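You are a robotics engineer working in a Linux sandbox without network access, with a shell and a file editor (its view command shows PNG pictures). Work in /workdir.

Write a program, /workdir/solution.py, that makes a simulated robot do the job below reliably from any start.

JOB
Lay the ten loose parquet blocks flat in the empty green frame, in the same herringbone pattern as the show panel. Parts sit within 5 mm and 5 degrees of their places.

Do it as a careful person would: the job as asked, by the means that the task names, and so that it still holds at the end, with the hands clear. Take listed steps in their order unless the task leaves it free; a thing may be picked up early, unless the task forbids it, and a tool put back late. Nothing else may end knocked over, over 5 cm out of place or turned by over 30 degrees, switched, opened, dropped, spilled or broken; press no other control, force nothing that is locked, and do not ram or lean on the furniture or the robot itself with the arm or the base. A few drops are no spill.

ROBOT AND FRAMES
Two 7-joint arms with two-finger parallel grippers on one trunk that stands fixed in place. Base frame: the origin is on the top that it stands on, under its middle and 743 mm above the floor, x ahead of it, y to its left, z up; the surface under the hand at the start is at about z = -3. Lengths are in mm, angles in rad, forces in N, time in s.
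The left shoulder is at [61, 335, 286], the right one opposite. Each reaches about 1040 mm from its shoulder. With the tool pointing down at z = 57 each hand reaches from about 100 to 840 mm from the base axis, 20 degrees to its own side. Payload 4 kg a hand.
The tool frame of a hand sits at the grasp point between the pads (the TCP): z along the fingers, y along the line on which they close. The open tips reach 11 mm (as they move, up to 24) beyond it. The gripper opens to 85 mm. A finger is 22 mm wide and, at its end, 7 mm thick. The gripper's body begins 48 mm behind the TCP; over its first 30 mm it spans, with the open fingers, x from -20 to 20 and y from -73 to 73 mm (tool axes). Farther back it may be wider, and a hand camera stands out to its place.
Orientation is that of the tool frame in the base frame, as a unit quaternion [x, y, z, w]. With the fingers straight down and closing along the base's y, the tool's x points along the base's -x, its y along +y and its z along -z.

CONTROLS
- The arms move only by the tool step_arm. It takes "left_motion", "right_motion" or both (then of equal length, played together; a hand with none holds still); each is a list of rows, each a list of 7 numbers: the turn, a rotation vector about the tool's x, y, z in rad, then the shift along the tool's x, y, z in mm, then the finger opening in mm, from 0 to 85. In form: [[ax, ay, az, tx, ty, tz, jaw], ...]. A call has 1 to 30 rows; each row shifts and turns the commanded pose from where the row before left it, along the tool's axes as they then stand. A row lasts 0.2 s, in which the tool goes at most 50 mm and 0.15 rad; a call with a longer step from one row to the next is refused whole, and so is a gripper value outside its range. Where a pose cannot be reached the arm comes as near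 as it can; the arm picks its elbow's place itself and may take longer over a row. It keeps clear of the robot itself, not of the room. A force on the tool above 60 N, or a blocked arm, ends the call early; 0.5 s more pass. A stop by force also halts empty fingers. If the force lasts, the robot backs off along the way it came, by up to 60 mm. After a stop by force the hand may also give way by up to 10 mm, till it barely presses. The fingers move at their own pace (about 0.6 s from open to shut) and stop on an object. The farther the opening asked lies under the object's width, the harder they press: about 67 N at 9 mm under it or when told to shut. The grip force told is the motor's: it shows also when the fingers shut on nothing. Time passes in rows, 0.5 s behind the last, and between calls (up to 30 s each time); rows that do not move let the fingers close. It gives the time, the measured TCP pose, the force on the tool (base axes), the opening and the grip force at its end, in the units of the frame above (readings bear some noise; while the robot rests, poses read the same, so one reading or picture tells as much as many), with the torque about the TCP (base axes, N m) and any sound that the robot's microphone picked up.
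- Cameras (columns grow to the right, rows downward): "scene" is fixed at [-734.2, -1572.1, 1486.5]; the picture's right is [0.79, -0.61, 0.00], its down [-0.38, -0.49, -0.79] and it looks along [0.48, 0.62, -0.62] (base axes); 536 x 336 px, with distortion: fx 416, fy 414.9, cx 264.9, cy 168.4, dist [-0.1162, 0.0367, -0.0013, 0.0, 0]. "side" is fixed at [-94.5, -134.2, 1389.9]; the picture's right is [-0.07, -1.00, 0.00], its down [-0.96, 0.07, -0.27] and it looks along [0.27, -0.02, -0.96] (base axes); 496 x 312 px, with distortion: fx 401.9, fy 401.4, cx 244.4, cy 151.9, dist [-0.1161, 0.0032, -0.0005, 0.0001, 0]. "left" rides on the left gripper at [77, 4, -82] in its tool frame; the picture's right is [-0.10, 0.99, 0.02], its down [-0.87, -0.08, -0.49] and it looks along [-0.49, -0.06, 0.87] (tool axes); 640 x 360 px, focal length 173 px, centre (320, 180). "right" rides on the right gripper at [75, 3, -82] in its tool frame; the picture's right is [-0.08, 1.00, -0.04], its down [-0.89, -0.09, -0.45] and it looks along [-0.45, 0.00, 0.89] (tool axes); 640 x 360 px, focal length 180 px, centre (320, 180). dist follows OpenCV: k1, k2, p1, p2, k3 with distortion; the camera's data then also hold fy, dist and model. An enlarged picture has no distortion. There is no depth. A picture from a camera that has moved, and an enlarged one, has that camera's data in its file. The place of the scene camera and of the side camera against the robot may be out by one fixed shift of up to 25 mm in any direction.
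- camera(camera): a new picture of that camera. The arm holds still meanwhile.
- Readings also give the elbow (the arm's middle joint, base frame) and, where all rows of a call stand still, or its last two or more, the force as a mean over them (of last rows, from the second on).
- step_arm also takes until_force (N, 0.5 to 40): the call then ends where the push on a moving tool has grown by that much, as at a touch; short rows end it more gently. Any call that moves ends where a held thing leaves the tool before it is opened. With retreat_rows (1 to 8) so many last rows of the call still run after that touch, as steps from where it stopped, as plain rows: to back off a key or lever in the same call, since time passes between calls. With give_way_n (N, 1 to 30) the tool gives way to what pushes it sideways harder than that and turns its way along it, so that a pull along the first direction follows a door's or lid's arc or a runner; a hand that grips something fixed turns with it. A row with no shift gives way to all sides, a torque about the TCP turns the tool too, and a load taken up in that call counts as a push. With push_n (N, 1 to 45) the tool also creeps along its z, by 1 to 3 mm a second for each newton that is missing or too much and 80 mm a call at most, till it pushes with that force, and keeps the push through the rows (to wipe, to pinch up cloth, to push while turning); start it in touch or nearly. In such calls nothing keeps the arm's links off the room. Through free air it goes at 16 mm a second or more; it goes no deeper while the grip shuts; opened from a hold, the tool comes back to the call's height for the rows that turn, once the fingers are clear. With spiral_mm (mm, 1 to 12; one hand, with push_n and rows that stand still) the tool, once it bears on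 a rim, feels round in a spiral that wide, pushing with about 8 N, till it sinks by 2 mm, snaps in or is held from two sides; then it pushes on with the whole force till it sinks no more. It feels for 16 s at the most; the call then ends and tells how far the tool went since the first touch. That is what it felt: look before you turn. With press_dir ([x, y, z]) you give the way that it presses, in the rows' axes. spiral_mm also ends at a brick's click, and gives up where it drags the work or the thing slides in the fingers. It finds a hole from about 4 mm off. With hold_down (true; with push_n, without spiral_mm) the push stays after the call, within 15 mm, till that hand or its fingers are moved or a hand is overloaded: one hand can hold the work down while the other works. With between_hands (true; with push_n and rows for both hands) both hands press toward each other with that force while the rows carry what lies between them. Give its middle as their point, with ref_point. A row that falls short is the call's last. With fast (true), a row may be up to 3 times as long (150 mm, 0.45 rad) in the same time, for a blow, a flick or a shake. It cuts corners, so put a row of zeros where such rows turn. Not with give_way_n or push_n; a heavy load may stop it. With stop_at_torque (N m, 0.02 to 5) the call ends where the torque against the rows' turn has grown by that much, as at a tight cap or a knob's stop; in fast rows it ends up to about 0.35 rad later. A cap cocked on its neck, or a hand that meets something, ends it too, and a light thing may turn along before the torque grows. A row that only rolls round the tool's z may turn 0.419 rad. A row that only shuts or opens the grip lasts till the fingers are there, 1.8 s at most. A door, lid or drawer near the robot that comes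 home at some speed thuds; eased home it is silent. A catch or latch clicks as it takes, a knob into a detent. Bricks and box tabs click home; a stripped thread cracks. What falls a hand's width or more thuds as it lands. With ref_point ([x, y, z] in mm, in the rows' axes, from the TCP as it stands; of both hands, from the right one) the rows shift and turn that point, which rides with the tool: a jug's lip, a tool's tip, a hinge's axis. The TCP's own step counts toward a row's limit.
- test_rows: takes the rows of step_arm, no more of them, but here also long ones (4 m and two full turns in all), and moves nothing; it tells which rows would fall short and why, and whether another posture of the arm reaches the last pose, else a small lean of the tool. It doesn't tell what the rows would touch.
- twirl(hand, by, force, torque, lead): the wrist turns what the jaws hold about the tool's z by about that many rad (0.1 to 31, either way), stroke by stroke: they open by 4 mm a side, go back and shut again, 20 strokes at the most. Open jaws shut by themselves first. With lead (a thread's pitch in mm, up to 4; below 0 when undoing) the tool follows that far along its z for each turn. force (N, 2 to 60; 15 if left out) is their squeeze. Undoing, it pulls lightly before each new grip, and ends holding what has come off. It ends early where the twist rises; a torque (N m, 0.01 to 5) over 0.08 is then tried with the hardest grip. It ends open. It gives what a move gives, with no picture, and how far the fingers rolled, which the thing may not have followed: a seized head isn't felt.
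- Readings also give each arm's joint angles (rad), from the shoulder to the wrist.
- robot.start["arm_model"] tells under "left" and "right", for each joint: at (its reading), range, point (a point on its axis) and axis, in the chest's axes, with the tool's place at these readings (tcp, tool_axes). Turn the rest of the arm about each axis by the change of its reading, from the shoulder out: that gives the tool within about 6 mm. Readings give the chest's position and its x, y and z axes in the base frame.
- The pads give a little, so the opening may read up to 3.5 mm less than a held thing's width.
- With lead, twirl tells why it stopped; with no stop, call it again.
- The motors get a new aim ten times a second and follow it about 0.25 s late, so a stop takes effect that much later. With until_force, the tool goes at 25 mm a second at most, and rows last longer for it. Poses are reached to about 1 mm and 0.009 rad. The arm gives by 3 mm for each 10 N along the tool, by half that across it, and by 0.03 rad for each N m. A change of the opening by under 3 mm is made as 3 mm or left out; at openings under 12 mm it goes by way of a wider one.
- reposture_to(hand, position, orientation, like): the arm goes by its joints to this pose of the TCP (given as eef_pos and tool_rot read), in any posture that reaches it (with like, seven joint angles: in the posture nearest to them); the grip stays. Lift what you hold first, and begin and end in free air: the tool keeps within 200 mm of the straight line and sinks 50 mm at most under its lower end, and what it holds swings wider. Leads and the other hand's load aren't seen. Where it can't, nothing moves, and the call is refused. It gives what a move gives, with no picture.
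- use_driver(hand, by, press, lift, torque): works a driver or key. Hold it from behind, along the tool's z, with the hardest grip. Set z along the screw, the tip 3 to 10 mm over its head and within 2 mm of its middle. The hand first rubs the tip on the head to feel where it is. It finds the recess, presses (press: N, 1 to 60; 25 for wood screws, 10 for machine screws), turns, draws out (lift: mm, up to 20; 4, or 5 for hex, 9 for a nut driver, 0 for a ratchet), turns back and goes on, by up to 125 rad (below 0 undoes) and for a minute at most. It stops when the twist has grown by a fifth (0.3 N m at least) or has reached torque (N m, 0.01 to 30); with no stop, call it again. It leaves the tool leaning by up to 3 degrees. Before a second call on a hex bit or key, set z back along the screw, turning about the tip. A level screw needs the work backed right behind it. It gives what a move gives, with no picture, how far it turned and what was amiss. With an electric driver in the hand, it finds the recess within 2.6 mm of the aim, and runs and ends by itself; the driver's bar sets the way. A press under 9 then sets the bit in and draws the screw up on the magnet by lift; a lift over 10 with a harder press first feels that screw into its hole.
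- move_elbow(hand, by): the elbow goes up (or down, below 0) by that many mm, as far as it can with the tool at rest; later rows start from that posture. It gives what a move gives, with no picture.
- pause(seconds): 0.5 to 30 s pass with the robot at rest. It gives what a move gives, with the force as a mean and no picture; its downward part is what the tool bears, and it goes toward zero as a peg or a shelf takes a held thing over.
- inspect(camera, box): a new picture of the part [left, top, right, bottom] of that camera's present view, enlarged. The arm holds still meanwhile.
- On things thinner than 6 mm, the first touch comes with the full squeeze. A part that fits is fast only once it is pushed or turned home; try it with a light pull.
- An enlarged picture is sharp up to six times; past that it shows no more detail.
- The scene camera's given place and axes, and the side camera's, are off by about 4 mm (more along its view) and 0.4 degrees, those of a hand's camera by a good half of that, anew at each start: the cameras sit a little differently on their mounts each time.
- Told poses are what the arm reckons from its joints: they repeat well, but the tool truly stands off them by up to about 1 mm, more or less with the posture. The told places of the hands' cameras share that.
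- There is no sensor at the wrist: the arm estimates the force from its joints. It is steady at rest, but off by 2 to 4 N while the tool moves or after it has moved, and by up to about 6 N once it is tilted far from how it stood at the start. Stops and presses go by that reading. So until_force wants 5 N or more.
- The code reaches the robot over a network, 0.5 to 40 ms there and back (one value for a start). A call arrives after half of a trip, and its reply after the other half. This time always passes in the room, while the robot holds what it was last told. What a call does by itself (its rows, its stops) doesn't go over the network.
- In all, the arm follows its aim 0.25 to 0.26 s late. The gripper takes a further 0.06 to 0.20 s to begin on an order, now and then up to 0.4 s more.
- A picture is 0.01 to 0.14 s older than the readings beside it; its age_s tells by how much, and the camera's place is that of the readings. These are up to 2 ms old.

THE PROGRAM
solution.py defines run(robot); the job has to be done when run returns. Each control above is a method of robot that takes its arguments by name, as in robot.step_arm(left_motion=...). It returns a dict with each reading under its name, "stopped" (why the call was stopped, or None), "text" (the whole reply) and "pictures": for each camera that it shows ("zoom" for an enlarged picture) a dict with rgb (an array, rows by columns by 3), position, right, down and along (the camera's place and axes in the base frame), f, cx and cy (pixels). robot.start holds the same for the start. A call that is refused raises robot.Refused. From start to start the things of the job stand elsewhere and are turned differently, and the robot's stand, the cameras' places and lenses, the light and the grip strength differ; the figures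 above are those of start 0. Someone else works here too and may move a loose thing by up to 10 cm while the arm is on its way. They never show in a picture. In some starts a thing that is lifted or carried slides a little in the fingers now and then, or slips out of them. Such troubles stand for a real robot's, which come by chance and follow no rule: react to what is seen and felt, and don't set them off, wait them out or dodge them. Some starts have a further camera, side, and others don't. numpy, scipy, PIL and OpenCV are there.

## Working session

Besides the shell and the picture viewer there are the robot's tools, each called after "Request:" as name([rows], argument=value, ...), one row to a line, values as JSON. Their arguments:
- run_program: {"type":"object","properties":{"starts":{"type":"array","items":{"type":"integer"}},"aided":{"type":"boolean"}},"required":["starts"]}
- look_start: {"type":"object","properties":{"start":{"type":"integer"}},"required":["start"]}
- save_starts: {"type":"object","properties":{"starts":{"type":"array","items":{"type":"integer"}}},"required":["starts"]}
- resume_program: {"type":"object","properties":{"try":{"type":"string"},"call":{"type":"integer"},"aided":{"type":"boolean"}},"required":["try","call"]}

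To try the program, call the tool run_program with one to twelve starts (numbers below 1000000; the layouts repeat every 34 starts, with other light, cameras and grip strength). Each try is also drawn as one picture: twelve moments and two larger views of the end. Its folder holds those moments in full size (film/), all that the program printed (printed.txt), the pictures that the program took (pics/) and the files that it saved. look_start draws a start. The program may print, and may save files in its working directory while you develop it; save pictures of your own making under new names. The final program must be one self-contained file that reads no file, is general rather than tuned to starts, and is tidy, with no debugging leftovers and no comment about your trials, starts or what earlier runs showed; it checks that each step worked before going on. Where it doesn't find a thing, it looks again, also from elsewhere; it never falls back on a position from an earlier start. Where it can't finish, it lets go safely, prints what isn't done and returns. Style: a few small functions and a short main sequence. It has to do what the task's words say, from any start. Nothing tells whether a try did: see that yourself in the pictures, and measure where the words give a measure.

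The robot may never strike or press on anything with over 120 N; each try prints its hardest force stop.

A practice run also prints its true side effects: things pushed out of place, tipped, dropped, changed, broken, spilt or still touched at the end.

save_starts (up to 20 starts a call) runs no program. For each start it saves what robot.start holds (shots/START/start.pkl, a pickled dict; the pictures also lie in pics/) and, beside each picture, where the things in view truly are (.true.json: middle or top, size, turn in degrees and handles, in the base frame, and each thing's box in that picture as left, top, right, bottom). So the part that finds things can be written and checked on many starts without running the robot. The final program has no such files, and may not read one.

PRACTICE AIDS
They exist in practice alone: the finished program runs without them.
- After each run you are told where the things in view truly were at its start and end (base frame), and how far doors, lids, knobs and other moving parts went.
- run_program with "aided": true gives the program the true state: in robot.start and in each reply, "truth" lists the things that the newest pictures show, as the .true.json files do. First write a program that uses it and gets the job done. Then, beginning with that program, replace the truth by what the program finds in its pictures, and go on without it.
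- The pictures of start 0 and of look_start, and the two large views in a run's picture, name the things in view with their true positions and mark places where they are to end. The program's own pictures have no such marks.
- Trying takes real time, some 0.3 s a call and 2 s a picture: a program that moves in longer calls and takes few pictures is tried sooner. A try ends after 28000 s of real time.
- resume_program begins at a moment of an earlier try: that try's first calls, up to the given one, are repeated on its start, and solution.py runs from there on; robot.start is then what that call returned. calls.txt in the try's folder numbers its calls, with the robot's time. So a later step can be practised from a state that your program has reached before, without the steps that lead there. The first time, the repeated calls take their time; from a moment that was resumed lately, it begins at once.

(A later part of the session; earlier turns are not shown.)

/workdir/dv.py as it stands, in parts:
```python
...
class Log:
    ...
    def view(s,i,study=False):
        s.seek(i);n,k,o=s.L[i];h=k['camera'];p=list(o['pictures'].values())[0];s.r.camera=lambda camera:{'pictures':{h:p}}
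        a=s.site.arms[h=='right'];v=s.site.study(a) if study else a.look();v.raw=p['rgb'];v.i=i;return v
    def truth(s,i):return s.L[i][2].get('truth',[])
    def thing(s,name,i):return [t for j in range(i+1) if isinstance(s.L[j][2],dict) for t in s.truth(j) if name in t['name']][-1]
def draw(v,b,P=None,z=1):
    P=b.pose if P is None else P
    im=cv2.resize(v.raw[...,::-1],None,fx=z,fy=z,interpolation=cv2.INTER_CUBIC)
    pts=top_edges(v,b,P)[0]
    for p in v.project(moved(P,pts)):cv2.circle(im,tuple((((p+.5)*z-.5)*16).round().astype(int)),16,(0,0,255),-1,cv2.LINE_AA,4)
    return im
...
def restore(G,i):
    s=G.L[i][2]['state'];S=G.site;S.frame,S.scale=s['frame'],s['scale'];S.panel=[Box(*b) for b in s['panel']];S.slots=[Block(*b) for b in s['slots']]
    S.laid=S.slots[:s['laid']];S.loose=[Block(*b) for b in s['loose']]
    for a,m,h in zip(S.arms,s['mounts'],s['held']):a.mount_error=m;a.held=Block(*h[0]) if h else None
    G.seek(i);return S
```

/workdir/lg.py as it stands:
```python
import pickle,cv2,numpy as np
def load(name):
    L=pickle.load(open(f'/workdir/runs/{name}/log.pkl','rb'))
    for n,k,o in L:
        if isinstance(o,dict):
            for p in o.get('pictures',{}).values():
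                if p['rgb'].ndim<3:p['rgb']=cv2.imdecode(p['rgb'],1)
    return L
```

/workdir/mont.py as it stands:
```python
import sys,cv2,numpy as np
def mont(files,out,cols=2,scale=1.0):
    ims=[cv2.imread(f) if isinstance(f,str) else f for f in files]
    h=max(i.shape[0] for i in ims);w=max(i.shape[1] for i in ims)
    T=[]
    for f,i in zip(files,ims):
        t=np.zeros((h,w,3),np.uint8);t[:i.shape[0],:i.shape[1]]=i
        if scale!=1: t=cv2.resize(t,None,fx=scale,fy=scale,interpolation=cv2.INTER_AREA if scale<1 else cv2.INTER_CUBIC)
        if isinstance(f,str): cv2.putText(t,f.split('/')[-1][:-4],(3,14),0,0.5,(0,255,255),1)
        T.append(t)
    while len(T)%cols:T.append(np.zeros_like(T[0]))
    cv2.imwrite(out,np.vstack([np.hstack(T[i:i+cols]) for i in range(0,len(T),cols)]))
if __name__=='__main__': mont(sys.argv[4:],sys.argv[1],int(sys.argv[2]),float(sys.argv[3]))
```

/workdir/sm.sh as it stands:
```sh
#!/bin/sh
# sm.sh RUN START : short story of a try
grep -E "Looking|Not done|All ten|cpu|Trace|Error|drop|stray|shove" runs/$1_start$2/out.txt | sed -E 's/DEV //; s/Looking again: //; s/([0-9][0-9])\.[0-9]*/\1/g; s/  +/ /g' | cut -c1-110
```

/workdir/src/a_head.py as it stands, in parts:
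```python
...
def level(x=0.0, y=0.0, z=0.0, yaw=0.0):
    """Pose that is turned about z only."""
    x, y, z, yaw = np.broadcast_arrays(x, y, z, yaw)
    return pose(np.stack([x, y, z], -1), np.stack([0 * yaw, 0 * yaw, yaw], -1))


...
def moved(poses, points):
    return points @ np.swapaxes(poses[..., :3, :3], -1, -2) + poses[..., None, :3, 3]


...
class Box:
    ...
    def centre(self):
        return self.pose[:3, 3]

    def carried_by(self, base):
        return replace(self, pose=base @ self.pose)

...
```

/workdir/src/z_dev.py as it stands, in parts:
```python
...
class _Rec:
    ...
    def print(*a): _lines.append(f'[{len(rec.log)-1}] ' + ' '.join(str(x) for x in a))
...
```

```bash
cd /workdir && ./sm.sh 011 4 | tail -70; echo ------; ./sm.sh 011 8 | tail -70
```

```text
[34] stray [ 19 473] 4 [1.0, 0.8] (3, True) False [ 4.57 452 4.74] [-0.01 -0.01]
[53] drop [393 458 204]
[54] a block slipped out of the left hand
[79] stray [396 460] 4 [1.0, 0.32] (3, True) False [372 463 5.38] [-0. -0.01]
[118] drop [290 310 116 ]
[119] a block slipped out of the right hand
[143] stray [290 310] 4 [0.94, 0.34, 0.99, 0.43] (3, True) False [197 318 17] [-0. -0.03]
[143] stray [290 310] 4 [0.94, 0.32] (3, False) False [293 299 17] [-0. 0.02]
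[246] drop [345 94 113]
[247] a block slipped out of the right hand
[303] drop [316 64 98]
[304] a block slipped out of the left hand
[328] stray [316 62] 4 [0.98, 0.71] (2, False) False [316 67 20] [-0.31 0.07]
[340] a block slipped out of the left hand
[417] drop [234 182 114]
[418] a block slipped out of the right hand
[441] stray [234 182] 4 [0.61, 0.92] (2, False) True [241 150 31] [-0.03 0. ]
[441] shove left [244 112 78] [-3.02 73 0. ]
[470] stray [240 187] 4 [0.95, 0.54] (2, False) False [253 187 28] [-0. 0.58]
[524] the right arm refused: it found no way there; nothing moved
[564] a block is not where it was
[640] drop [130 163 92]
[641] a block slipped out of the right hand
[708] drop [337 444 96]
[709] a block slipped out of the left hand
[734] stray [337 445 ] 4 [0.88, 0.71, 0.83, 0.68] (3, False) False [345 460 31] [0.15 0.01]
[734] stray [337 445 ] 4 [0.54, 0.53] (3, True) False [441 462 4.31] [-0.06 -0. ]
[767] a block slipped out of the left hand
[793] stray [269 135] 4 [0.7, 0.48] (3, False) False [274 136 25] [-0.07 -0.22]
[803] shove right [274 138 59] [-14 5.3 -0. ]
[839] stray [259 144 ] 4 [0.56, 0.53] (3, False) False [272 136 23] [-0.04 0.04]
[848] stray [337 445 ] 4 [0.68, 0.35] (3, False) False [287 384 26 ] [ 0.04 -0.11]
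[857] the fingers missed a block
[886] stray [285 385] 4 [0.68, 0.31] (3, False) False [283 376 24] [0.1 0.04]
[905] the fingers missed a block
[932] stray [311 375] 4 [0.24, 0.27] (3, False) True [297 360 46] [-0.13 0.29]
[941] stray [259 144 ] 4 [0.86, 0.5] (3, False) False [272 136 25] [-0.02 -0.27]
[941] shove left [272 139 59] [54 6.24 0. ]
[973] stray [327 144] 4 [0.97, 0.67] (3, False) False [311 140 24] [-0. -0.28]
[981] shove right [318 143 57] [-24 -2.39 0. ]
[1013] stray [293 141 ] 4 [0.89, 0.51] (3, False) False [289 139 24] [ 0.01 -0.26]
[1022] shove right [288 141 58] [-24 -2.4 0. ]
[1054] stray [262 139 ] 4 [0.86, 0.3] (3, False) False [264 136 24] [-0.02 -0.23]
[1063] shove right [263 139 58] [24 2.74 0. ]
[1095] stray [287 141] 4 [0.87, 0.54] (3, False) False [288 139 24] [-0.01 -0.26]
[1104] shove right [294 145 58] [24 2.61 0. ]
[1138] stray [317 147] 4 [0.91, 0.41] (3, False) False [309 141 23] [ 0. -0.27]
[1146] shove left [309 144 57] [-24 -2.49 0. ]
[1178] stray [283 141] 4 [0.79, 0.46] (3, False) False [285 139 22] [-0.01 -0.27]
[1189] shove right [285 142 56] [-24 -2.66 0. ]
[1198] Not done: 8 of the ten blocks are laid, and the pattern is not confirmed.
[1198] cpu 290
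------
[39] a block slipped out of the right hand
[79] drop [341 106 118]
[80] a block slipped out of the right hand
[108] stray [340 105] 4 [1.0, 0.39] (3, True) False [345 131 23] [0. 0.01]
[171] drop [404 80 104]
[172] a block slipped out of the right hand
[195] stray [404 74 ] 4 [0.99, 0.37] (3, False) False [407 63 39 ] [-0. 0.01]
[252] a block slipped out of the right hand
[310] drop [302 396 122]
[311] a block slipped out of the right hand
[334] stray [302 393] 4 [1.0, 0.55, 0.86, 0.35] (3, True) False [271 424 35 ] [0.22 0.32]
[334] stray [302 393] 4 [1.0, 0.3, 0.73, 0.37] (3, True) False [216 278 23] [-0. -0.]
[334] stray [302 393] 4 [0.72, 0.39] (3, False) False [319 331 27] [-0.01 -0.07]
[428] drop [320 29 101]
[429] a block slipped out of the right hand
[452] stray [320 28] 4 [0.98, 0.39] (2, False) False [319 0.47 28] [-0.37 0.01]
[506] drop [260 61 118]
[507] a block slipped out of the left hand
[532] stray [261 61] 4 [0.99, 0.36] (2, False) False [266 78 23] [0.01 0.02]
[610] drop [150 -6.73 120]
[611] a block slipped out of the left hand
[700] drop [387 348 106]
[701] a block slipped out of the left hand
[766] the pattern could not be read
[796] the pattern could not be read
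[830] the pattern could not be read
[865] the pattern could not be read
[897] the pattern could not be read
[927] the pattern could not be read
[957] the pattern could not be read
[991] the pattern could not be read
[1026] the pattern could not be read
[1059] the pattern could not be read
[1089] the pattern could not be read
[1119] the pattern could not be read
[1135] Not done: 10 of the ten blocks are laid, and the pattern is not confirmed.
[1135] cpu 240
```

```bash
cd /workdir && ls runs/011_start4 runs/011_start4/film; du -sh runs; df -h . | tail -1
```

```text
runs/011_start4:
calls.txt
film
film.png
log.pkl
out.txt
pics
printed.txt
solution.py

runs/011_start4/film:
00_0s.png
01_59s.png
02_111s.png
03_241s.png
04_377s.png
05_587s.png
06_828s.png
07_1021s.png
08_1263s.png
09_1745s.png
10_2172s.png
11_2542s.png
2.2G	runs
/dev/vda        252G  3.7G   78G   5% /
```

```bash
cd /workdir && awk -F'[][]' '$2>=690 && $2<=770' runs/011_start8/out.txt | cut -c1-170; cat runs/011_start8/printed.txt | tail -30 | cut -c1-400
```

```text
[692] DEV pick left (3, True) [276.63 508.97  11.87] [-1.63  0.02 -1.63] 1.0 [-0. -0.]
[695] DEV  still 1.0
[697] DEV  still 0.97
[700] DEV held [ 2.11 -0.11 -0.43] [-0.    0.79 -0.17] 0.92 False
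[700] DEV lay [74.41 76.13 24.8 ] [2.1  2.09] tips 14.1
[700] DEV drop [387.62 348.12 106.08]
[701] Looking again: a block slipped out of the left hand
[717] DEV loose 1 laid 9 {} [387.6 348.5]
[727] DEV loose 1 laid 9 {} None
[730] DEV pick left (3, True) [487.15 485.4   11.87] [ 1.08  1.99 -0.46] 1.0 [0. 0.]
[733] DEV  still 1.0
[735] DEV  still 0.99
[738] DEV held [-0.39  0.2  -0.89] [ 0.01 -0.04  0.08] 0.92 False
[738] DEV lay [74.41 76.13 24.8 ] [9.6 3.6] tips 13.7
[741] DEV held [2.05 0.23 0.32] [0.01 0.33 0.05] 0.92 False
[743] DEV  shift [20.  20.  18.1] [19.76 18.06 17.94] False [-0.4, 2.5, -0.1]
[744] DEV  shift [-2.  -2.  18.1] [-2.35 -0.18 18.44] False [1.9, -2.5, 0.1]
[745] DEV  shift [-0.4  0.9 18.1] [-0.62  1.19 18.44] False [-0.2, -0.6, -0.2]
[746] DEV  shift [-0.4  0.9  9.9] [-0.92  1.3   9.44] False [-1.1, 0.3, -0.9]
[750] DEV  press -1.0
[766] Looking again: the pattern could not be read
```

View /workdir/runs/011_start8/film.png

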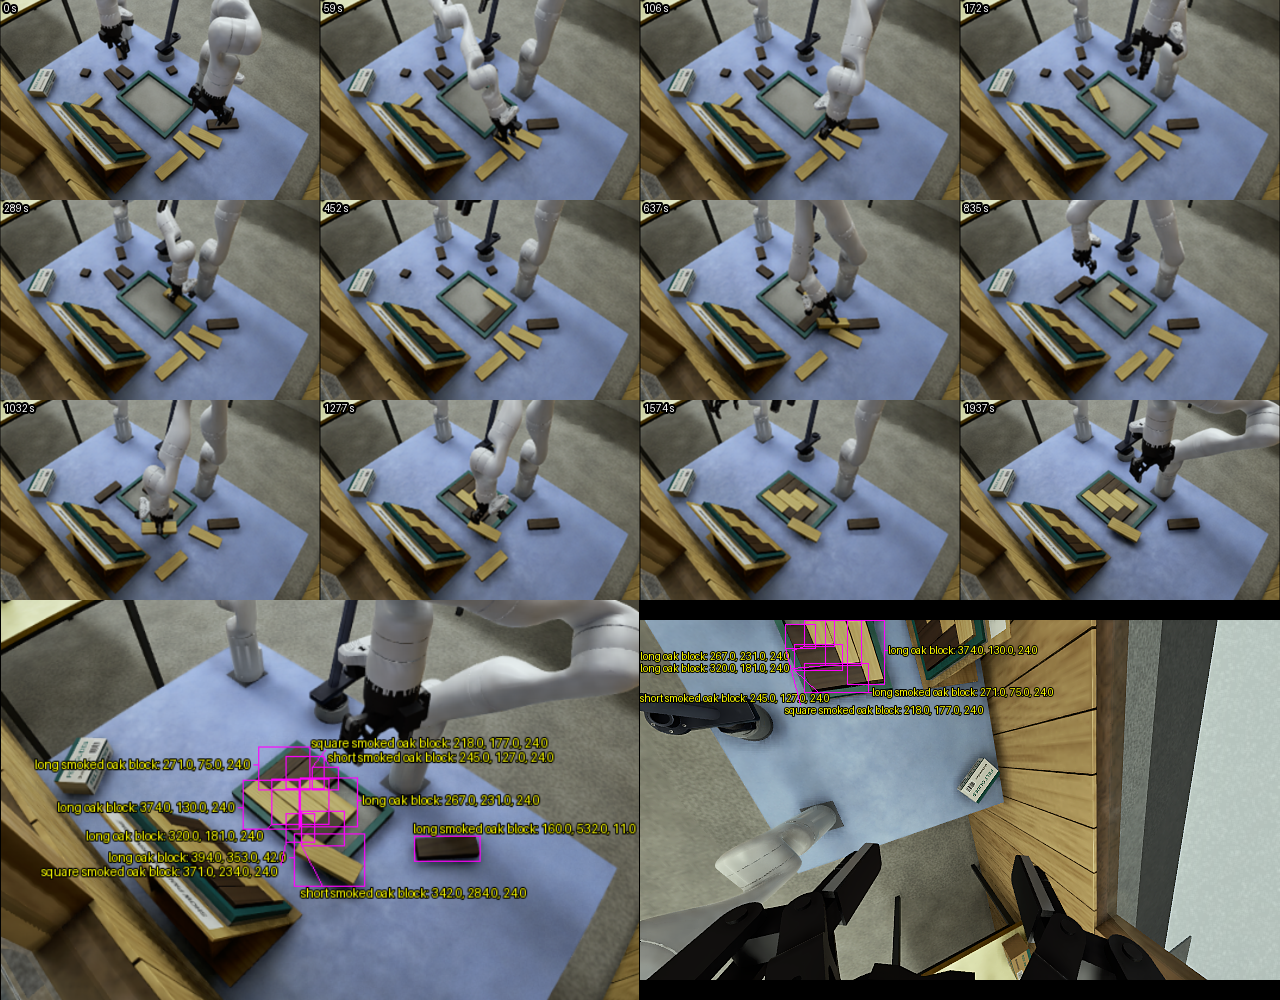

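```bash
cd /workdir && awk -F'[][]' '$2>=305 && $2<=400' runs/011_start8/out.txt | grep -v still | cut -c1-170; echo; awk -F'[][]' '$2>=700 && $2<=945' runs/011_start4/out.txt | grep -v "still\|shift" | cut -c1-170
```

```text
[310] DEV held [-0.99 -0.15  1.94] [ 0.   -1.35 -0.02] 0.96 False
[310] DEV lay [-27.39 -27.39  24.8 ] [ inf 2.06] tips 16.1
[310] DEV drop [302.38 396.31 122.63]
[311] Looking again: a block slipped out of the right hand
[326] DEV loose 4 laid 3 {(3, True): 2, (3, False): 1} [302.5 393.4]
[334] DEV stray [302.5 393.4] 4 [1.0, 0.55, 0.86, 0.35] (3, True) False [271.46 424.98  35.1 ] [0.22 0.32]
[334] DEV stray [302.5 393.4] 4 [1.0, 0.3, 0.73, 0.37] (3, True) False [216.79 278.22  23.73] [-0. -0.]
[334] DEV stray [302.5 393.4] 4 [0.72, 0.39] (3, False) False [319.73 331.4   27.55] [-0.01 -0.07]
[334] DEV loose 7 laid 3 {} None
[337] DEV pick left (3, True) [271.46 424.98  35.1 ] [ 0.47 -0.81 -1.03] 0.97 [-0.44 -0.32]
[345] DEV held [-0.33 -0.12 -1.02] [-0.18  0.27  0.01] 0.86 False
[345] DEV aside [400. 570.]
[348] DEV held [-0.93  0.42  0.72] [-0.06  0.04 -0.2 ] 0.96 False
[356] DEV pick left (3, False) [319.73 331.4   27.55] [1.99 0.78 0.78] 0.98 [-0.19  0.06]
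[364] DEV held [ 0.09 -0.25  3.77] [ 0.23 -0.8   0.07] 0.94 False
[364] DEV aside [430. -30.]
[366] DEV held [0.03 0.05 0.  ] [ 0.21  0.05 -0.02] 0.98 False
[376] DEV pick right (3, True) [216.79 278.22  23.73] [0.71 0.33 0.59] 0.99 [-0.51  0.1 ]
[384] DEV aside [ 520. -180.]
[397] DEV pick right (3, True) [ 520.   -180.     11.87] [-0.8  -2.35 -0.96] 1.0 [-0.  0.]

[700] DEV pick left (3, False) [242.92 581.74   5.39] [ 0.81 -0.27  0.13] 1.0 [-0.  0.]
[708] DEV held [ 0.28 -0.09 -0.42] [-0.03 -0.18 -0.05] 0.95 False
[708] DEV lay [116.69 -24.54  22.94] [2.65 2.64] tips 13.1
[708] DEV drop [337.81 444.6   96.76]
[709] Looking again: a block slipped out of the left hand
[724] DEV loose 0 laid 8 {(3, False): 1, (3, True): 1} [337.6 445. ]
[734] DEV stray [337.6 445. ] 4 [0.88, 0.71, 0.83, 0.68] (3, False) False [345.14 460.77  31.24] [0.15 0.01]
[734] DEV stray [337.6 445. ] 4 [0.54, 0.53] (3, True) False [441.74 462.44   4.31] [-0.06 -0.  ]
[734] DEV loose 2 laid 8 {} None
[737] DEV pick left (3, False) [345.14 460.77  31.24] [0.67 0.61 0.32] 0.94 [ 0.16 -0.01]
[745] DEV held [-0.84 -0.21 -0.48] [0.03 0.21 0.16] 0.88 False
[745] DEV aside [550. -30.]
[749] DEV held [ 0.64 -0.01  3.29] [ 0.01 -1.57 -0.11] 0.68 False
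[749] DEV held [0.18 0.06 5.15] [ 0.01  0.87 -0.15] 0.78 True
[757] DEV pick left (3, False) [550.   -30.     5.39] [-0.04  0.39  0.28] 1.0 [-0.  0.]
[765] DEV held [ 0.26 -0.3   3.68] [-0.    0.11 -0.1 ] 0.82 False
[765] DEV lay [116.69 -24.54  22.94] [10.13  4.16] tips 17.1
[767] Looking again: a block slipped out of the left hand
[784] DEV loose 1 laid 8 {(3, False): 1} [269.3 135.8]
[793] DEV stray [269.3 135.8] 4 [0.7, 0.48] (3, False) False [274.   136.41  25.22] [-0.07 -0.22]
[793] DEV loose 2 laid 8 {} [337.6 445. ]
[803] DEV loose 2 laid 8 {} None
[803] DEV shove right [274.51 138.93  59.41] [-14.4   5.3  -0. ]
[829] DEV loose 1 laid 8 {(3, False): 1} [259.4 144. ]
[839] DEV stray [259.4 144. ] 4 [0.56, 0.53] (3, False) False [272.03 136.65  23.98] [-0.04  0.04]
[839] DEV loose 1 laid 8 {(3, False): 1} [337.6 445. ]
[848] DEV stray [337.6 445. ] 4 [0.68, 0.35] (3, False) False [287.38 384.03  26.6 ] [ 0.04 -0.11]
[848] DEV loose 2 laid 8 {} None
[851] DEV pick left (3, False) [287.38 384.03  26.6 ] [-1.62 -1.07 -1.18] 0.84 [-0.14  0.12]
[857] Looking again: the fingers missed a block
[875] DEV loose 1 laid 8 {(3, False): 1} [285.7 385.4]
[886] DEV stray [285.7 385.4] 4 [0.68, 0.31] (3, False) False [283.65 376.98  24.37] [0.1  0.04]
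[886] DEV loose 2 laid 8 {} [259.4 144. ]
[895] DEV loose 2 laid 8 {} None
[899] DEV pick left (3, False) [283.65 376.98  24.37] [ 2.24 -1.46 -1.74] 0.95 [-0.09 -0.04]
[905] Looking again: the fingers missed a block
[922] DEV loose 1 laid 8 {(3, False): 1} [311.4 375.6]
[932] DEV stray [311.4 375.6] 4 [0.24, 0.27] (3, False) True [297.58 360.57  46.03] [-0.13  0.29]
[932] DEV loose 1 laid 8 {(3, False): 1} [259.4 144. ]
[941] DEV stray [259.4 144. ] 4 [0.86, 0.5] (3, False) False [272.17 136.14  25.52] [-0.02 -0.27]
[941] DEV loose 2 laid 8 {} None
[941] DEV shove left [272.08 139.15  59.59] [54.64  6.24  0.  ]
```

```bash
cd /workdir && ./sm.sh 011 3; echo ----; ./sm.sh 011 16
```

```text
[40] drop [647 25 99]
[41] a block slipped out of the right hand
[64] stray [656 20] 4 [1.0, 0.64] (3, True) False [672 1.83 15] [-0.18 -0.01]
[116] drop [631 -1.04 105]
[117] a block slipped out of the left hand
[182] drop [428 81 110]
[183] a block slipped out of the right hand
[206] stray [428 80] 4 [0.95, 0.31] (1, False) False [424 73 13] [-0.01 -0. ]
[260] drop [643 -53 109]
[261] a block slipped out of the left hand
[322] something is in the way of a block
[412] drop [297 10 92]
[413] a block slipped out of the left hand
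[437] stray [297 9. ] 4 [1.0, 0.49] (3, True) False [276 17 21] [0.22 0.12]
[472] something is in the way of a block
[508] stray [432 -13] 4 [0.99, 0.19] (3, True) False [480 29 14] [0.01 0.04]
[516] shove left [480 29 48] [ -6.01 -54 0. ]
[539] the right arm was stopped: stopped in row 2 (right hand): the arm was blocked (upper arm on something ou
[584] a block slipped out of the left hand
[608] stray [445 106] 4 [0.98, 0.64] (3, True) False [461 158 20] [-0.24 -0.03]
[692] shove left [642 3.79 37] [21 12 0. ]
[735] drop [636 0.65 91]
[736] a block slipped out of the left hand
[760] shove left [643 -3.2 37] [35 42 0. ]
[861] All ten blocks are laid as the panel shows.
[861] cpu 166
----
[31] stray [ 661 -259] 2 [0.97, 0.45] (2, False) False [ 651 -285 1.39] [0. 0.03]
[110] a block is not where it was
[133] stray [193 -33] 4 [0.78, 0.59, 0.31, 0.12] (3, True) False [136 -91 5.9 ] [-0.01 -0.03]
[133] stray [193 -33] 4 [0.31, 0.17] (2, False) False [ 95 -16 13] [ 0.1 -0.06]
[139] stray [ 655 -262] 2 [0.98, 0.49] (2, False) False [ 650 -283 6.01] [0. 0.04]
[174] drop [486 85 99]
[175] a block slipped out of the left hand
[199] stray [486 85] 4 [0.72, 0.38] (2, False) False [520 200 6.15] [0. 0.01]
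[227] a block is not where it was
[251] stray [519 200] 4 [0.21, 0.32] (2, False) True [494 103 41] [-0.19 0.46]
[257] stray [ 655 -265] 2 [0.96, 0.46] (2, False) False [ 650 -283 5.51] [-0.01 0.03]
[257] shove right [ 657 -283 38 ] [ 19 -16 0. ]
[294] stray [ 676 -300] 4 [0.99, 0.37] (2, False) False [ 669 -300 5.73] [0. 0.03]
[303] shove right [ 669 -300 39] [35 42 0. ]
[357] drop [ 659 -161 133]
[358] a block slipped out of the right hand
[440] drop [681 67 104]
[441] a block slipped out of the right hand
[464] stray [679 68 ] 4 [0.67, 0.51] (3, True) False [685 76 23 ] [-0.24 -0. ]
[504] shove left [99 16 38 ] [ 33 -43 0. ]
[535] stray [133 -27] 4 [0.71, 0.4] (1, False) False [124 -25 6.27] [-0. 0.01]
[548] drop [459 -92 110]
[549] a block slipped out of the left hand
[572] stray [460 -91] 4 [0.64, 0.34] (1, False) False [474 -84 18] [ 0.14 -0.03]
[581] stray [133 -27] 4 [0.38, 0.16] (1, False) False [ 17 -27 -3.4 ] [0.06 0.29]
[584] the right arm was stopped: stopped (right hand): the arm was blocked (forearm on something outside); the
[590] the right arm was stopped: stopped in row 3 (right hand): the arm was blocked (upper arm on something ou
[609] the right arm was stopped: stopped (right hand): the arm was blocked; the commanded pose is now the meas
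[630] the right arm was stopped: stopped (right hand): the arm was blocked (forearm on something outside); the
[654] the right arm was stopped: stopped (right hand): the arm was blocked (hand on something outside); the co
[671] the right arm was stopped: stopped (right hand): the arm was blocked; the commanded pose is now the meas
[672] the right arm was stopped: stopped (right hand): the arm was blocked; the commanded pose is now the meas
[692] the right arm was stopped: stopped (right hand): the arm was blocked; the commanded pose is now the meas
[717] the right arm was stopped: stopped (right hand): the arm was blocked (forearm on something outside); the
[718] the right arm was stopped: stopped (right hand): the arm was blocked (forearm on something outside); the
[745] stray [ 563 -429] 4 [0.34, 0.39] (1, False) True [ 483 -497 7.5 ] [ 0.23 -0.16]
[758] stray [ 624 -359 ] 4 [0.16, 0.32] (1, False) True [ 561 -473 21] [-0.08 0.19]
[768] stray [460 -91] 4 [0.68, 0.23] (1, False) False [475 -82 18 ] [0.01 0. ]
[890] All ten blocks are laid as the panel shows.
[890] cpu 190
```

```bash
cd /workdir && awk -F'[][]' '$2>=572 && $2<=632' runs/011_start16/out.txt | cut -c1-330; echo; awk -F'[][]' '$2>=516 && $2<=545' runs/011_start3/out.txt | cut -c1-330; cat > t22.py <<'E'
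exec(open('dv.py').read())
for name,rng in (('011_start16',list(range(578,592))+[607,608,609,629,630,653,654]),('011_start3',range(534,542))):
    G=Log(name)
    for i in rng:
        n,k,o=G.L[i]
        if n in('camera','inspect'):continue
        if isinstance(o,str):print(i,n,o);continue
        print(i,n,k.get('hand',list(k)[0]),np.array(k.get('like',[])),'R',np.array(o['right_joint angles']),np.array(o['right_eef_pos']).round(),np.array(o['right_elbow']).round(),'L',np.array(o['left_eef_pos']).round(),o['stopped'] and o['stopped'][:70])
    print()
E
python3 t22.py
```

```text
[572] DEV stray [460.1 -91.7] 4 [0.64, 0.34] (1, False) False [474.79 -84.25  18.89] [ 0.14 -0.03]
[572] DEV loose 2 laid 7 {(1, False): 1} [133.1 -27.6]
[581] DEV stray [133.1 -27.6] 4 [0.38, 0.16] (1, False) False [ 17.32 -27.79  -3.4 ] [0.06 0.29]
[581] DEV loose 2 laid 7 {(1, False): 1} [1009. -358.]
[581] DEV loose 2 laid 7 {(1, False): 1} [ 496. -397.]
[584] Looking again: the right arm was stopped: stopped (right hand): the arm was blocked (forearm on something outside); the commanded pose is now the measured one
[590] Looking again: the right arm was stopped: stopped in row 3 (right hand): the arm was blocked (upper arm on something outside); the commanded pose is now the measured one
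[606] DEV loose 2 laid 7 {(1, False): 1} [ 531.6 -373.8]
[609] Looking again: the right arm was stopped: stopped (right hand): the arm was blocked; the commanded pose is now the measured one
[625] DEV loose 2 laid 7 {(1, False): 1} [ 547.6 -362.2]
[629] DEV loose 2 laid 7 {(1, False): 1} [460.1 -91.7]
[630] Looking again: the right arm was stopped: stopped (right hand): the arm was blocked (forearm on something outside); the commanded pose is now the measured one

[516] DEV loose 4 laid 6 {} None
[516] DEV shove left [480.8   29.1   48.97] [ -6.01 -54.67   0.  ]
[539] Looking again: the right arm was stopped: stopped in row 2 (right hand): the arm was blocked (upper arm on something outside); the commanded pose is now the measured one
578 reposture_to left [ 1.37  0.33  0.    2.   -0.    0.81  1.78] R [ 0.29 -0.05  0.08  0.9   0.01  1.9   2.09] [ 386. -262.  627.] [  41. -341.  706.] L [133. -28. 158.] None
580 reposture_to left [ 1.37  0.33  0.    2.   -0.    0.81  2.3 ] R [ 0.29 -0.05  0.08  0.9   0.01  1.9   2.09] [ 386. -262.  627.] [  41. -341.  706.] L [133. -28. 158.] None
582 reposture_to left [ 0.76  0.14 -0.03  1.45  0.01  1.35  2.19] R [ 0.29 -0.05  0.08  0.9   0.01  1.9   2.09] [ 386. -262.  627.] [  42. -341.  706.] L [368.  24. 393.] None
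583 reposture_to left [ 0.2  -0.05  0.    0.9   0.    1.9   2.1 ] R [ 0.29 -0.05  0.08  0.9   0.01  1.9   2.09] [ 386. -262.  627.] [  42. -341.  706.] L [386. 262. 628.] None
584 reposture_to right [-0.45  0.59  0.    1.64 -0.35  1.1  -2.5 ] R [-0.25  0.42  0.03  1.46 -0.29  1.3  -1.37] [ 532. -374.  276.] [ 226. -378.  669.] L [386. 262. 627.] stopped (right hand): the arm was blocked (forearm on something outsid
585 reposture_to right [-0.26 -0.08  0.    1.58  0.    1.65 -2.1 ] R [-0.2  -0.08  0.05  1.58  0.01  1.65 -2.11] [ 330. -400.  420.] [  24. -328.  705.] L [386. 262. 627.] None
586 step_arm right_motion [] R [-0.2  -0.09  0.05  1.58  0.01  1.65 -2.1 ] [ 330. -400.  420.] [  24. -328.  705.] L [386. 262. 627.] None
588 step_arm right_motion [] R [ 1.08 -0.26  1.02  1.6   0.22  1.68 -0.31] [ 330. -399.  420.] [  20. -423.  694.] L [386. 262. 627.] None
590 step_arm right_motion [] R [ 1.25 -0.33  1.05  1.6   0.3   1.71  0.2 ] [ 330. -401.  420.] [  27. -456.  686.] L [386. 262. 627.] stopped in row 3 (right hand): the arm was blocked (upper arm on somet
591 reposture_to right [0.5  0.4  0.   1.15 0.   1.59 2.1 ] R [ 0.5   0.4   0.    1.15 -0.    1.59  2.1 ] [ 480. -100.  369.] [ 207. -256.  673.] L [386. 262. 627.] None
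607 reposture_to left [ 0.69  0.34  0.78  1.04 -0.38  1.88 -1.49] R [ 0.36 -0.05  0.14  0.9   0.01  1.9  -1.5 ] [ 386. -262.  627.] [  42. -343.  706.] L [468. 194. 460.] None
608 reposture_to left [ 0.2  -0.05  0.    0.9   0.    1.9  -1.49] R [ 0.36 -0.05  0.14  0.9   0.01  1.9  -1.5 ] [ 386. -262.  627.] [  42. -343.  706.] L [386. 262. 628.] None
609 reposture_to right [-0.38  0.59  0.    1.5  -0.35  1.21 -1.57] R [-0.25  0.49  0.02  1.41 -0.32  1.31 -1.55] [ 548. -362.  261.] [ 250. -383.  657.] L [387. 262. 627.] stopped (right hand): the arm was blocked; the commanded pose is now t
630 reposture_to right [-0.15  0.32  0.    1.17  0.    1.65 -0.98] R [-0.22  0.96  0.04  0.9  -0.26  1.7  -1.25] [ 588. -383.  163.] [ 394. -412.  528.] L [386. 262. 627.] stopped (right hand): the arm was blocked (forearm on something outsid
654 reposture_to right [-0.34  0.6   0.    0.73  0.    1.81  0.56] R [-0.27  0.64 -0.03  0.77 -0.11  1.78  0.43] [ 599. -431.  365.] [ 302. -403.  622.] L [386. 262. 628.] stopped (right hand): the arm was blocked (hand on something outside);

534 reposture_to right [-0.26 -0.08  0.    1.58 -0.    1.65 -2.1 ] R [-0.14 -0.09  0.1   1.58  0.01  1.65 -2.11] [ 330. -400.  420.] [  24. -330.  705.] L [386. 262. 628.] None
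535 step_arm right_motion [] R [-0.14 -0.09  0.1   1.58  0.01  1.65 -2.11] [ 330. -400.  420.] [  25. -330.  705.] L [386. 262. 628.] None
537 step_arm right_motion [] R [ 1.07 -0.25  1.01  1.6   0.21  1.68 -0.3 ] [ 330. -400.  420.] [  19. -422.  695.] L [386. 262. 628.] None
539 step_arm right_motion [] R [ 1.17 -0.28  1.05  1.6   0.26  1.7  -0.17] [ 330. -401.  419.] [  24. -437.  691.] L [386. 262. 628.] stopped in row 2 (right hand): the arm was blocked (upper arm on somet
540 reposture_to right [ 0.5   0.4   0.    1.15 -0.    1.59 -2.1 ] R [ 0.52  0.4   0.03  1.15 -0.01  1.59 -2.09] [ 480. -100.  370.] [ 206. -253.  673.] L [386. 262. 628.] None
541 step_arm right_motion [] R [ 0.52  0.4   0.03  1.15 -0.01  1.59 -2.09] [ 480. -100.  371.] [ 206. -253.  673.] L [386. 262. 628.] None
```

```bash
cd /workdir && ls shots/16 shots/16/pics 2>/dev/null | head -20; cat mont.py; cat tr.py; python3 mont.py v/a.png 2 1.5 shots/16/pics/*scene.png shots/3/pics/*scene.png runs/011_start16/film/08*.png runs/011_start16/film/07*.png
```

```text
shots/16:
pics
start.pkl

shots/16/pics:
000_left.json
000_left.png
000_left.true.json
000_right.json
000_right.png
000_right.true.json
000_scene.json
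000_scene.png
000_scene.true.json
000_side.json
000_side.png
000_side.true.json
import sys,cv2,numpy as np
def mont(files,out,cols=2,scale=1.0):
    ims=[cv2.imread(f) if isinstance(f,str) else f for f in files]
    h=max(i.shape[0] for i in ims);w=max(i.shape[1] for i in ims)
    T=[]
    for f,i in zip(files,ims):
        t=np.zeros((h,w,3),np.uint8);t[:i.shape[0],:i.shape[1]]=i
        if scale!=1: t=cv2.resize(t,None,fx=scale,fy=scale,interpolation=cv2.INTER_AREA if scale<1 else cv2.INTER_CUBIC)
        if isinstance(f,str): cv2.putText(t,f.split('/')[-1][:-4],(3,14),0,0.5,(0,255,255),1)
        T.append(t)
    while len(T)%cols:T.append(np.zeros_like(T[0]))
    cv2.imwrite(out,np.vstack([np.hstack(T[i:i+cols]) for i in range(0,len(T),cols)]))
if __name__=='__main__': mont(sys.argv[4:],sys.argv[1],int(sys.argv[2]),float(sys.argv[3]))
import json,glob,pickle
def truth(s):
    T={}
    for f in glob.glob(f'/workdir/shots/{s}/pics/*.true.json'):
        for t in json.load(open(f))['things']:
            T[(t['name'],tuple(t['centre']))]=t
    return list(T.values())
def start(s): return pickle.load(open(f'/workdir/shots/{s}/start.pkl','rb'))
```

View /workdir/runs/011_start16/film.png

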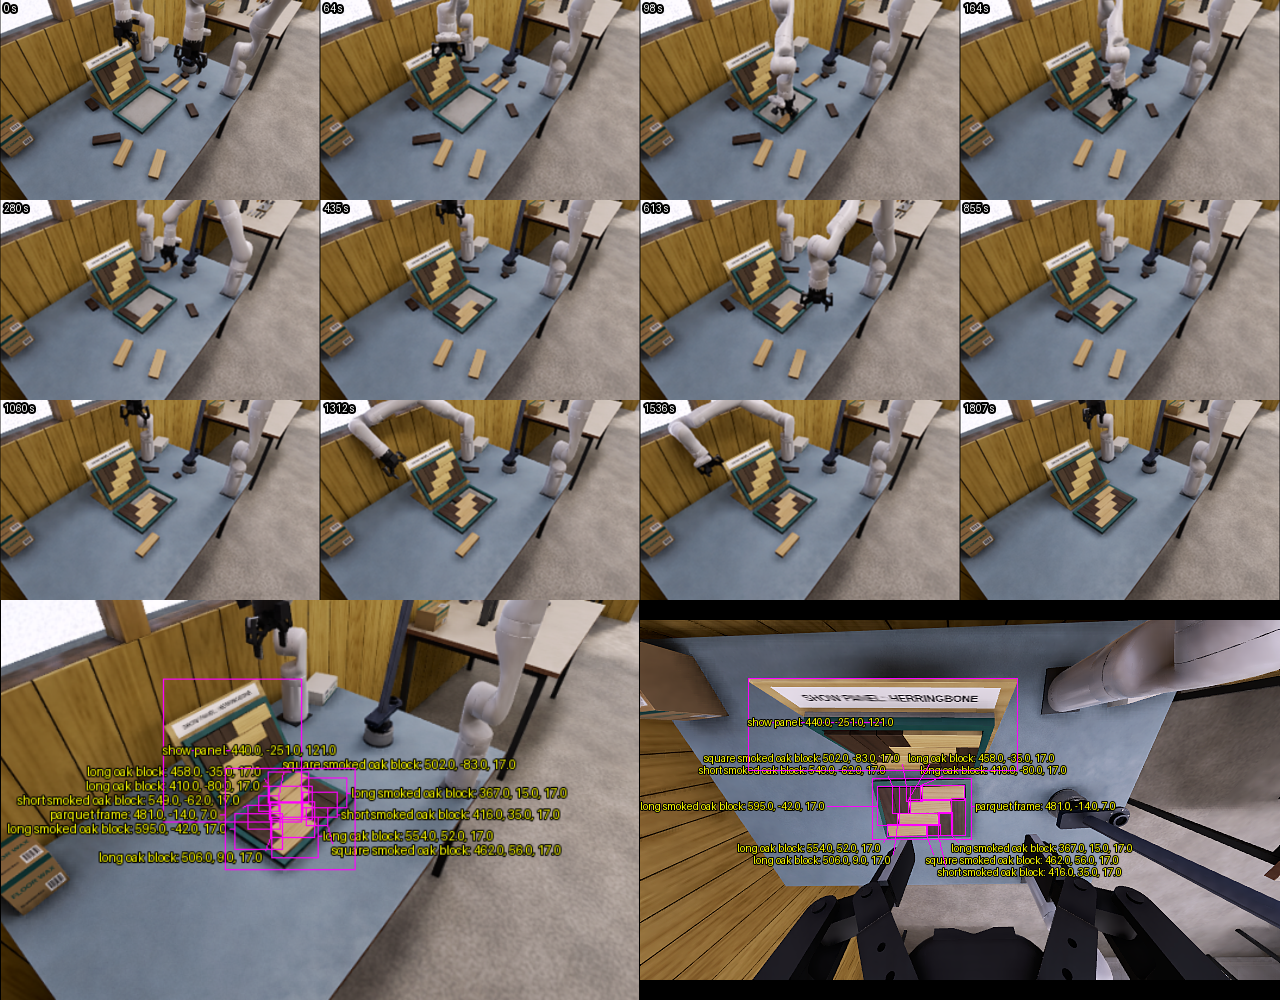

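```bash
cd /workdir
awk -F'[][]' '($2>=300 && $2<=365) || ($2>=436 && $2<=520)' runs/011_start3/out.txt | grep -v "still" | cut -c1-150
```

```text
[300] DEV  shift [-0.7  -0.7   9.41] [ 1.14 -0.08  9.6 ] False [-3.7, -1.9, -2.3]
[301] DEV  shift [1.44 0.22 9.41] [1.21 0.13 9.9 ] False [-1.1, -1.6, -3.0]
[305] DEV  press 0.3
[309] DEV pick right (2, False) [226.91  15.85   3.94] [ 1.08 -1.28  0.76] 0.96 [-0.  0.]
[317] DEV held [ 0.14  0.47 -0.07] [0.02 0.09 0.07] 0.89 False
[317] DEV lay [-70.23  43.82  22.01] [2.1  2.09] tips 13.2
[319] DEV held [0.41 0.29 1.9 ] [-0.08 -0.83  0.01] 0.65 False
[319] DEV held [-4.22 -0.61 -1.09] [ -0.03 -13.79  -0.04] 0.74 True
[321] DEV  shift [15.  15.  16.4] [14.07 10.41 18.84] False [1.0, 8.6, 2.1]
[322] DEV  shift [ 3.  -2.  16.4] [ 2.93  3.93 14.24] False [-1.5, -2.4, 0.2]
[322] Looking again: something is in the way of a block
[323] DEV aside [460. 210.]
[325] DEV held [5.23 0.31 3.86] [ 0.05  5.45 -0.  ] 0.64 True
[325] DEV held [4.51 0.52 5.38] [ 0.1  13.39 -0.15] 0.85 True
[345] DEV loose 6 laid 4 {} [518.1 -50.2]
[353] DEV loose 6 laid 4 {} None
[356] DEV pick left (2, False) [459.14 210.83   3.94] [-0.71  0.65  0.21] 0.99 [-0. -0.]
[364] DEV held [ 0.39  0.34 -0.92] [0.03 0.65 0.11] 0.92 False
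[364] DEV lay [-70.23  43.82  22.01] [3.59 3.6 ] tips 12.3
[437] DEV stray [297.6   9. ] 4 [1.0, 0.49] (3, True) False [276.92  17.8   21.06] [0.22 0.12]
[437] DEV loose 4 laid 6 {} None
[440] DEV pick left (3, True) [276.92  17.8   21.06] [-0.28  0.29  0.65] 1.0 [-0.22  0.13]
[448] DEV held [ 0.35  0.62 -0.67] [-0.02  0.06 -0.01] 0.97 False
[448] DEV aside [ 130. -120.]
[450] DEV held [ 0.48 -0.05 -0.91] [-0.06  0.5   0.09] 0.94 False
[458] DEV pick left (3, True) [ 130.   -120.      3.94] [ 1.76 -0.44 -0.88] 1.0 [-0. -0.]
[466] DEV held [ 1.81 -0.03 -1.22] [ 0.01  0.05 -0.06] 0.93 False
[466] DEV lay [20.86 21.63 22.01] [3.6 3.6] tips 11.9
[469] DEV held [-0.1   0.55  0.33] [ 0.   -0.07 -0.11] 0.93 False
[471] DEV  shift [20.   20.    9.44] [19.69 20.39  8.59] False [-1.3, -0.9, -1.8]
[472] DEV  shift [-0.7  -0.7   9.44] [4.12 1.15 7.99] False [-8.6, -1.0, 0.0]
[472] Looking again: something is in the way of a block
[473] DEV aside [430. 180.]
[475] DEV held [-0.16 -0.2  -0.09] [-0.03  0.52  0.13] 0.84 False
[497] DEV loose 3 laid 6 {(3, True): 1} [432. -13.]
[508] DEV stray [432. -13.] 4 [0.99, 0.19] (3, True) False [480.97  29.51  14.93] [0.01 0.04]
[508] DEV loose 4 laid 6 {} [297.6   9. ]
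[516] DEV loose 4 laid 6 {} None
[516] DEV shove left [480.8   29.1   48.97] [ -6.01 -54.67   0.  ]
```

```bash
cd /workdir && cat t19.py; cat lg.py; ls runs | tr '\n' ' '
```

```text
exec(open('dv.py').read())
fb=fit_box
def fit_box(v,b,*a):
    p,q=fb(v,b,*a)
    if isinstance(b,Block):
        t=min([t for t in T if 'block' in t['name']],key=lambda t:norm(t['centre']-b.centre))
        ok=tblock(t,1).kind==b.kind and norm(t['centre']-p[:3,3])<9
        ring=S.plan.lookup(S.plan.table,moved(p,outline(b.half+10,0,8)[0])).mean()
        (good if ok else bad).append((q,ring,*p[:2,3].round()))
    return p,q
for d in sorted(glob.glob('runs/010_start*')):
    G=Log(d[5:]);S=G.site;V=[G.view(i,True) for i in G.pics[:12:2]];Z=[G.view(i) for i in G.pics[1:12:2]]
    T=[t for v in V for t in G.truth(v.i)];g=lambda n:[t for t in T if n in t['name']][0]
    S.frame,S.scale=find_frame(V)
    for W in (V,Z):S.frame,S.scale=calibrate(W,S.arms,S.frame,S.scale)
    S.read_panel(V);P=S.panel[0];good=[];bad=[];S.map_table(V)
    print(d[14:],S.frame[:3,3]-[*g('frame')['centre'][:2],g('frame')['foot_top_z'][0]],round(S.scale*324.4-g('frame')['size'][0],1),'panel',P.centre[:2]-g('panel')['centre'][:2],round((np.degrees(yaw_of(P.pose))-g('panel')['yaw']+180)%360-180,1),round(P.half[0]*2-g('panel')['size'][0],1),len(good),np.min(good,0)[:2],np.array(bad).tolist() and np.array(bad))
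import pickle,cv2,numpy as np
def load(name):
    L=pickle.load(open(f'/workdir/runs/{name}/log.pkl','rb'))
    for n,k,o in L:
        if isinstance(o,dict):
            for p in o.get('pictures',{}).values():
                if p['rgb'].ndim<3:p['rgb']=cv2.imdecode(p['rgb'],1)
    return L
003_start0 004_start0 005_start10 005_start12 005_start14 005_start16 005_start21 005_start24 005_start27 005_start28 005_start3 005_start33 005_start4 005_start5 006_start0 006_start1 006_start11 006_start13 006_start26 006_start7 007_start0 007_start13 007_start7 008_start0 009_start0 009_start21 009_start7 010_start0 010_start1 010_start10 010_start2 010_start21 010_start3 010_start5 010_start6 010_start8 010_start9 011_start0 011_start16 011_start21 011_start3 011_start4 011_start8 
```

```bash
cd /workdir && cat > t23.py <<'E'
exec(open('dv.py').read())
G=Log('011_start3')
ims=[]
for i in (317,319,325,469,502):
    i=min(p for p in G.pics if p>=i)
    S=restore(G,i);v=G.view(i)
    a=v.arm
    ims.append(draw(v,a.held.carried_by(a.pose)) if a.held else v.raw[...,::-1])
    if i>400:
        fr=G.thing('frame',i);F=level(*fr['centre'][:2],0,np.radians(fr['yaw']))
        if (inv(F)@S.frame)[0,0]<0:F=F@level(yaw=np.pi)
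        print(i,'frame err',(inv(F)@S.frame)[:2,3],'scale',S.scale)
        for t in G.truth(i):
            if 'block' in t['name']:
                c=moved(inv(F),np.array([t['centre']],float))[0]
                k=np.argmin([norm(s.centre[:2]-c[:2]) for s in S.slots]);print('  ',t['name'],t['centre'],k,c[:2]-S.slots[k].centre[:2],round((t['yaw']-fr['yaw']+45)%90-45,1))
mont(ims,'v/a.png',2)
E
python3 t23.py
```

```text
469 frame err [-1.38 -0.79] scale 0.956876616382728
   long smoked oak block [567.0, -29.0, 15.0] 1 [-0.15  0.46] 0.0
   long oak block [435.0, -12.0, 87.0] 6 [-3.32 -0.33] 1.0
   long oak block [532.0, 68.0, 15.0] 0 [ 0.48 -0.46] 0.0
   short smoked oak block [393.0, 60.0, 15.0] 5 [1.21 1.46] 0.0
   long oak block [482.0, 28.0, 15.0] 3 [0.07 0.17] 0.0
   square smoked oak block [442.0, 79.0, 15.0] 2 [ 0.05 -0.41] 0.0
   square smoked oak block [228.0, -221.0, 3.0] 9 [131.5  186.41] -23.0
   short smoked oak block [519.0, -46.0, 15.0] 4 [0.25 0.98] 1.0
   long oak block [781.0, -218.0, 3.0] 1 [-235.59  161.97] 4.0
   long smoked oak block [642.0, 2.0, 3.0] 1 [-70.82 -39.45] 6.0
502 frame err [-1.36  0.73] scale 0.956876616382728
   long smoked oak block [567.0, -29.0, 15.0] 1 [-0.15  0.46] 0.0
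   long oak block [432.0, 180.0, 3.0] 2 [ 22.29 -99.44] 7.0
   long oak block [532.0, 68.0, 15.0] 0 [ 0.48 -0.46] 0.0
   short smoked oak block [393.0, 61.0, 15.0] 5 [1.33 0.46] 0.0
   long oak block [481.0, 28.0, 15.0] 3 [1.06 0.29] 0.0
   square smoked oak block [442.0, 79.0, 15.0] 2 [ 0.05 -0.41] 0.0
   square smoked oak block [228.0, -221.0, 3.0] 9 [131.5  186.41] -23.0
   short smoked oak block [516.0, -44.0, 15.0] 4 [ 3.47 -0.64] 1.0
   long oak block [781.0, -218.0, 3.0] 1 [-235.59  161.97] 4.0
   long smoked oak block [642.0, 2.0, 3.0] 1 [-70.82 -39.45] 6.0
```

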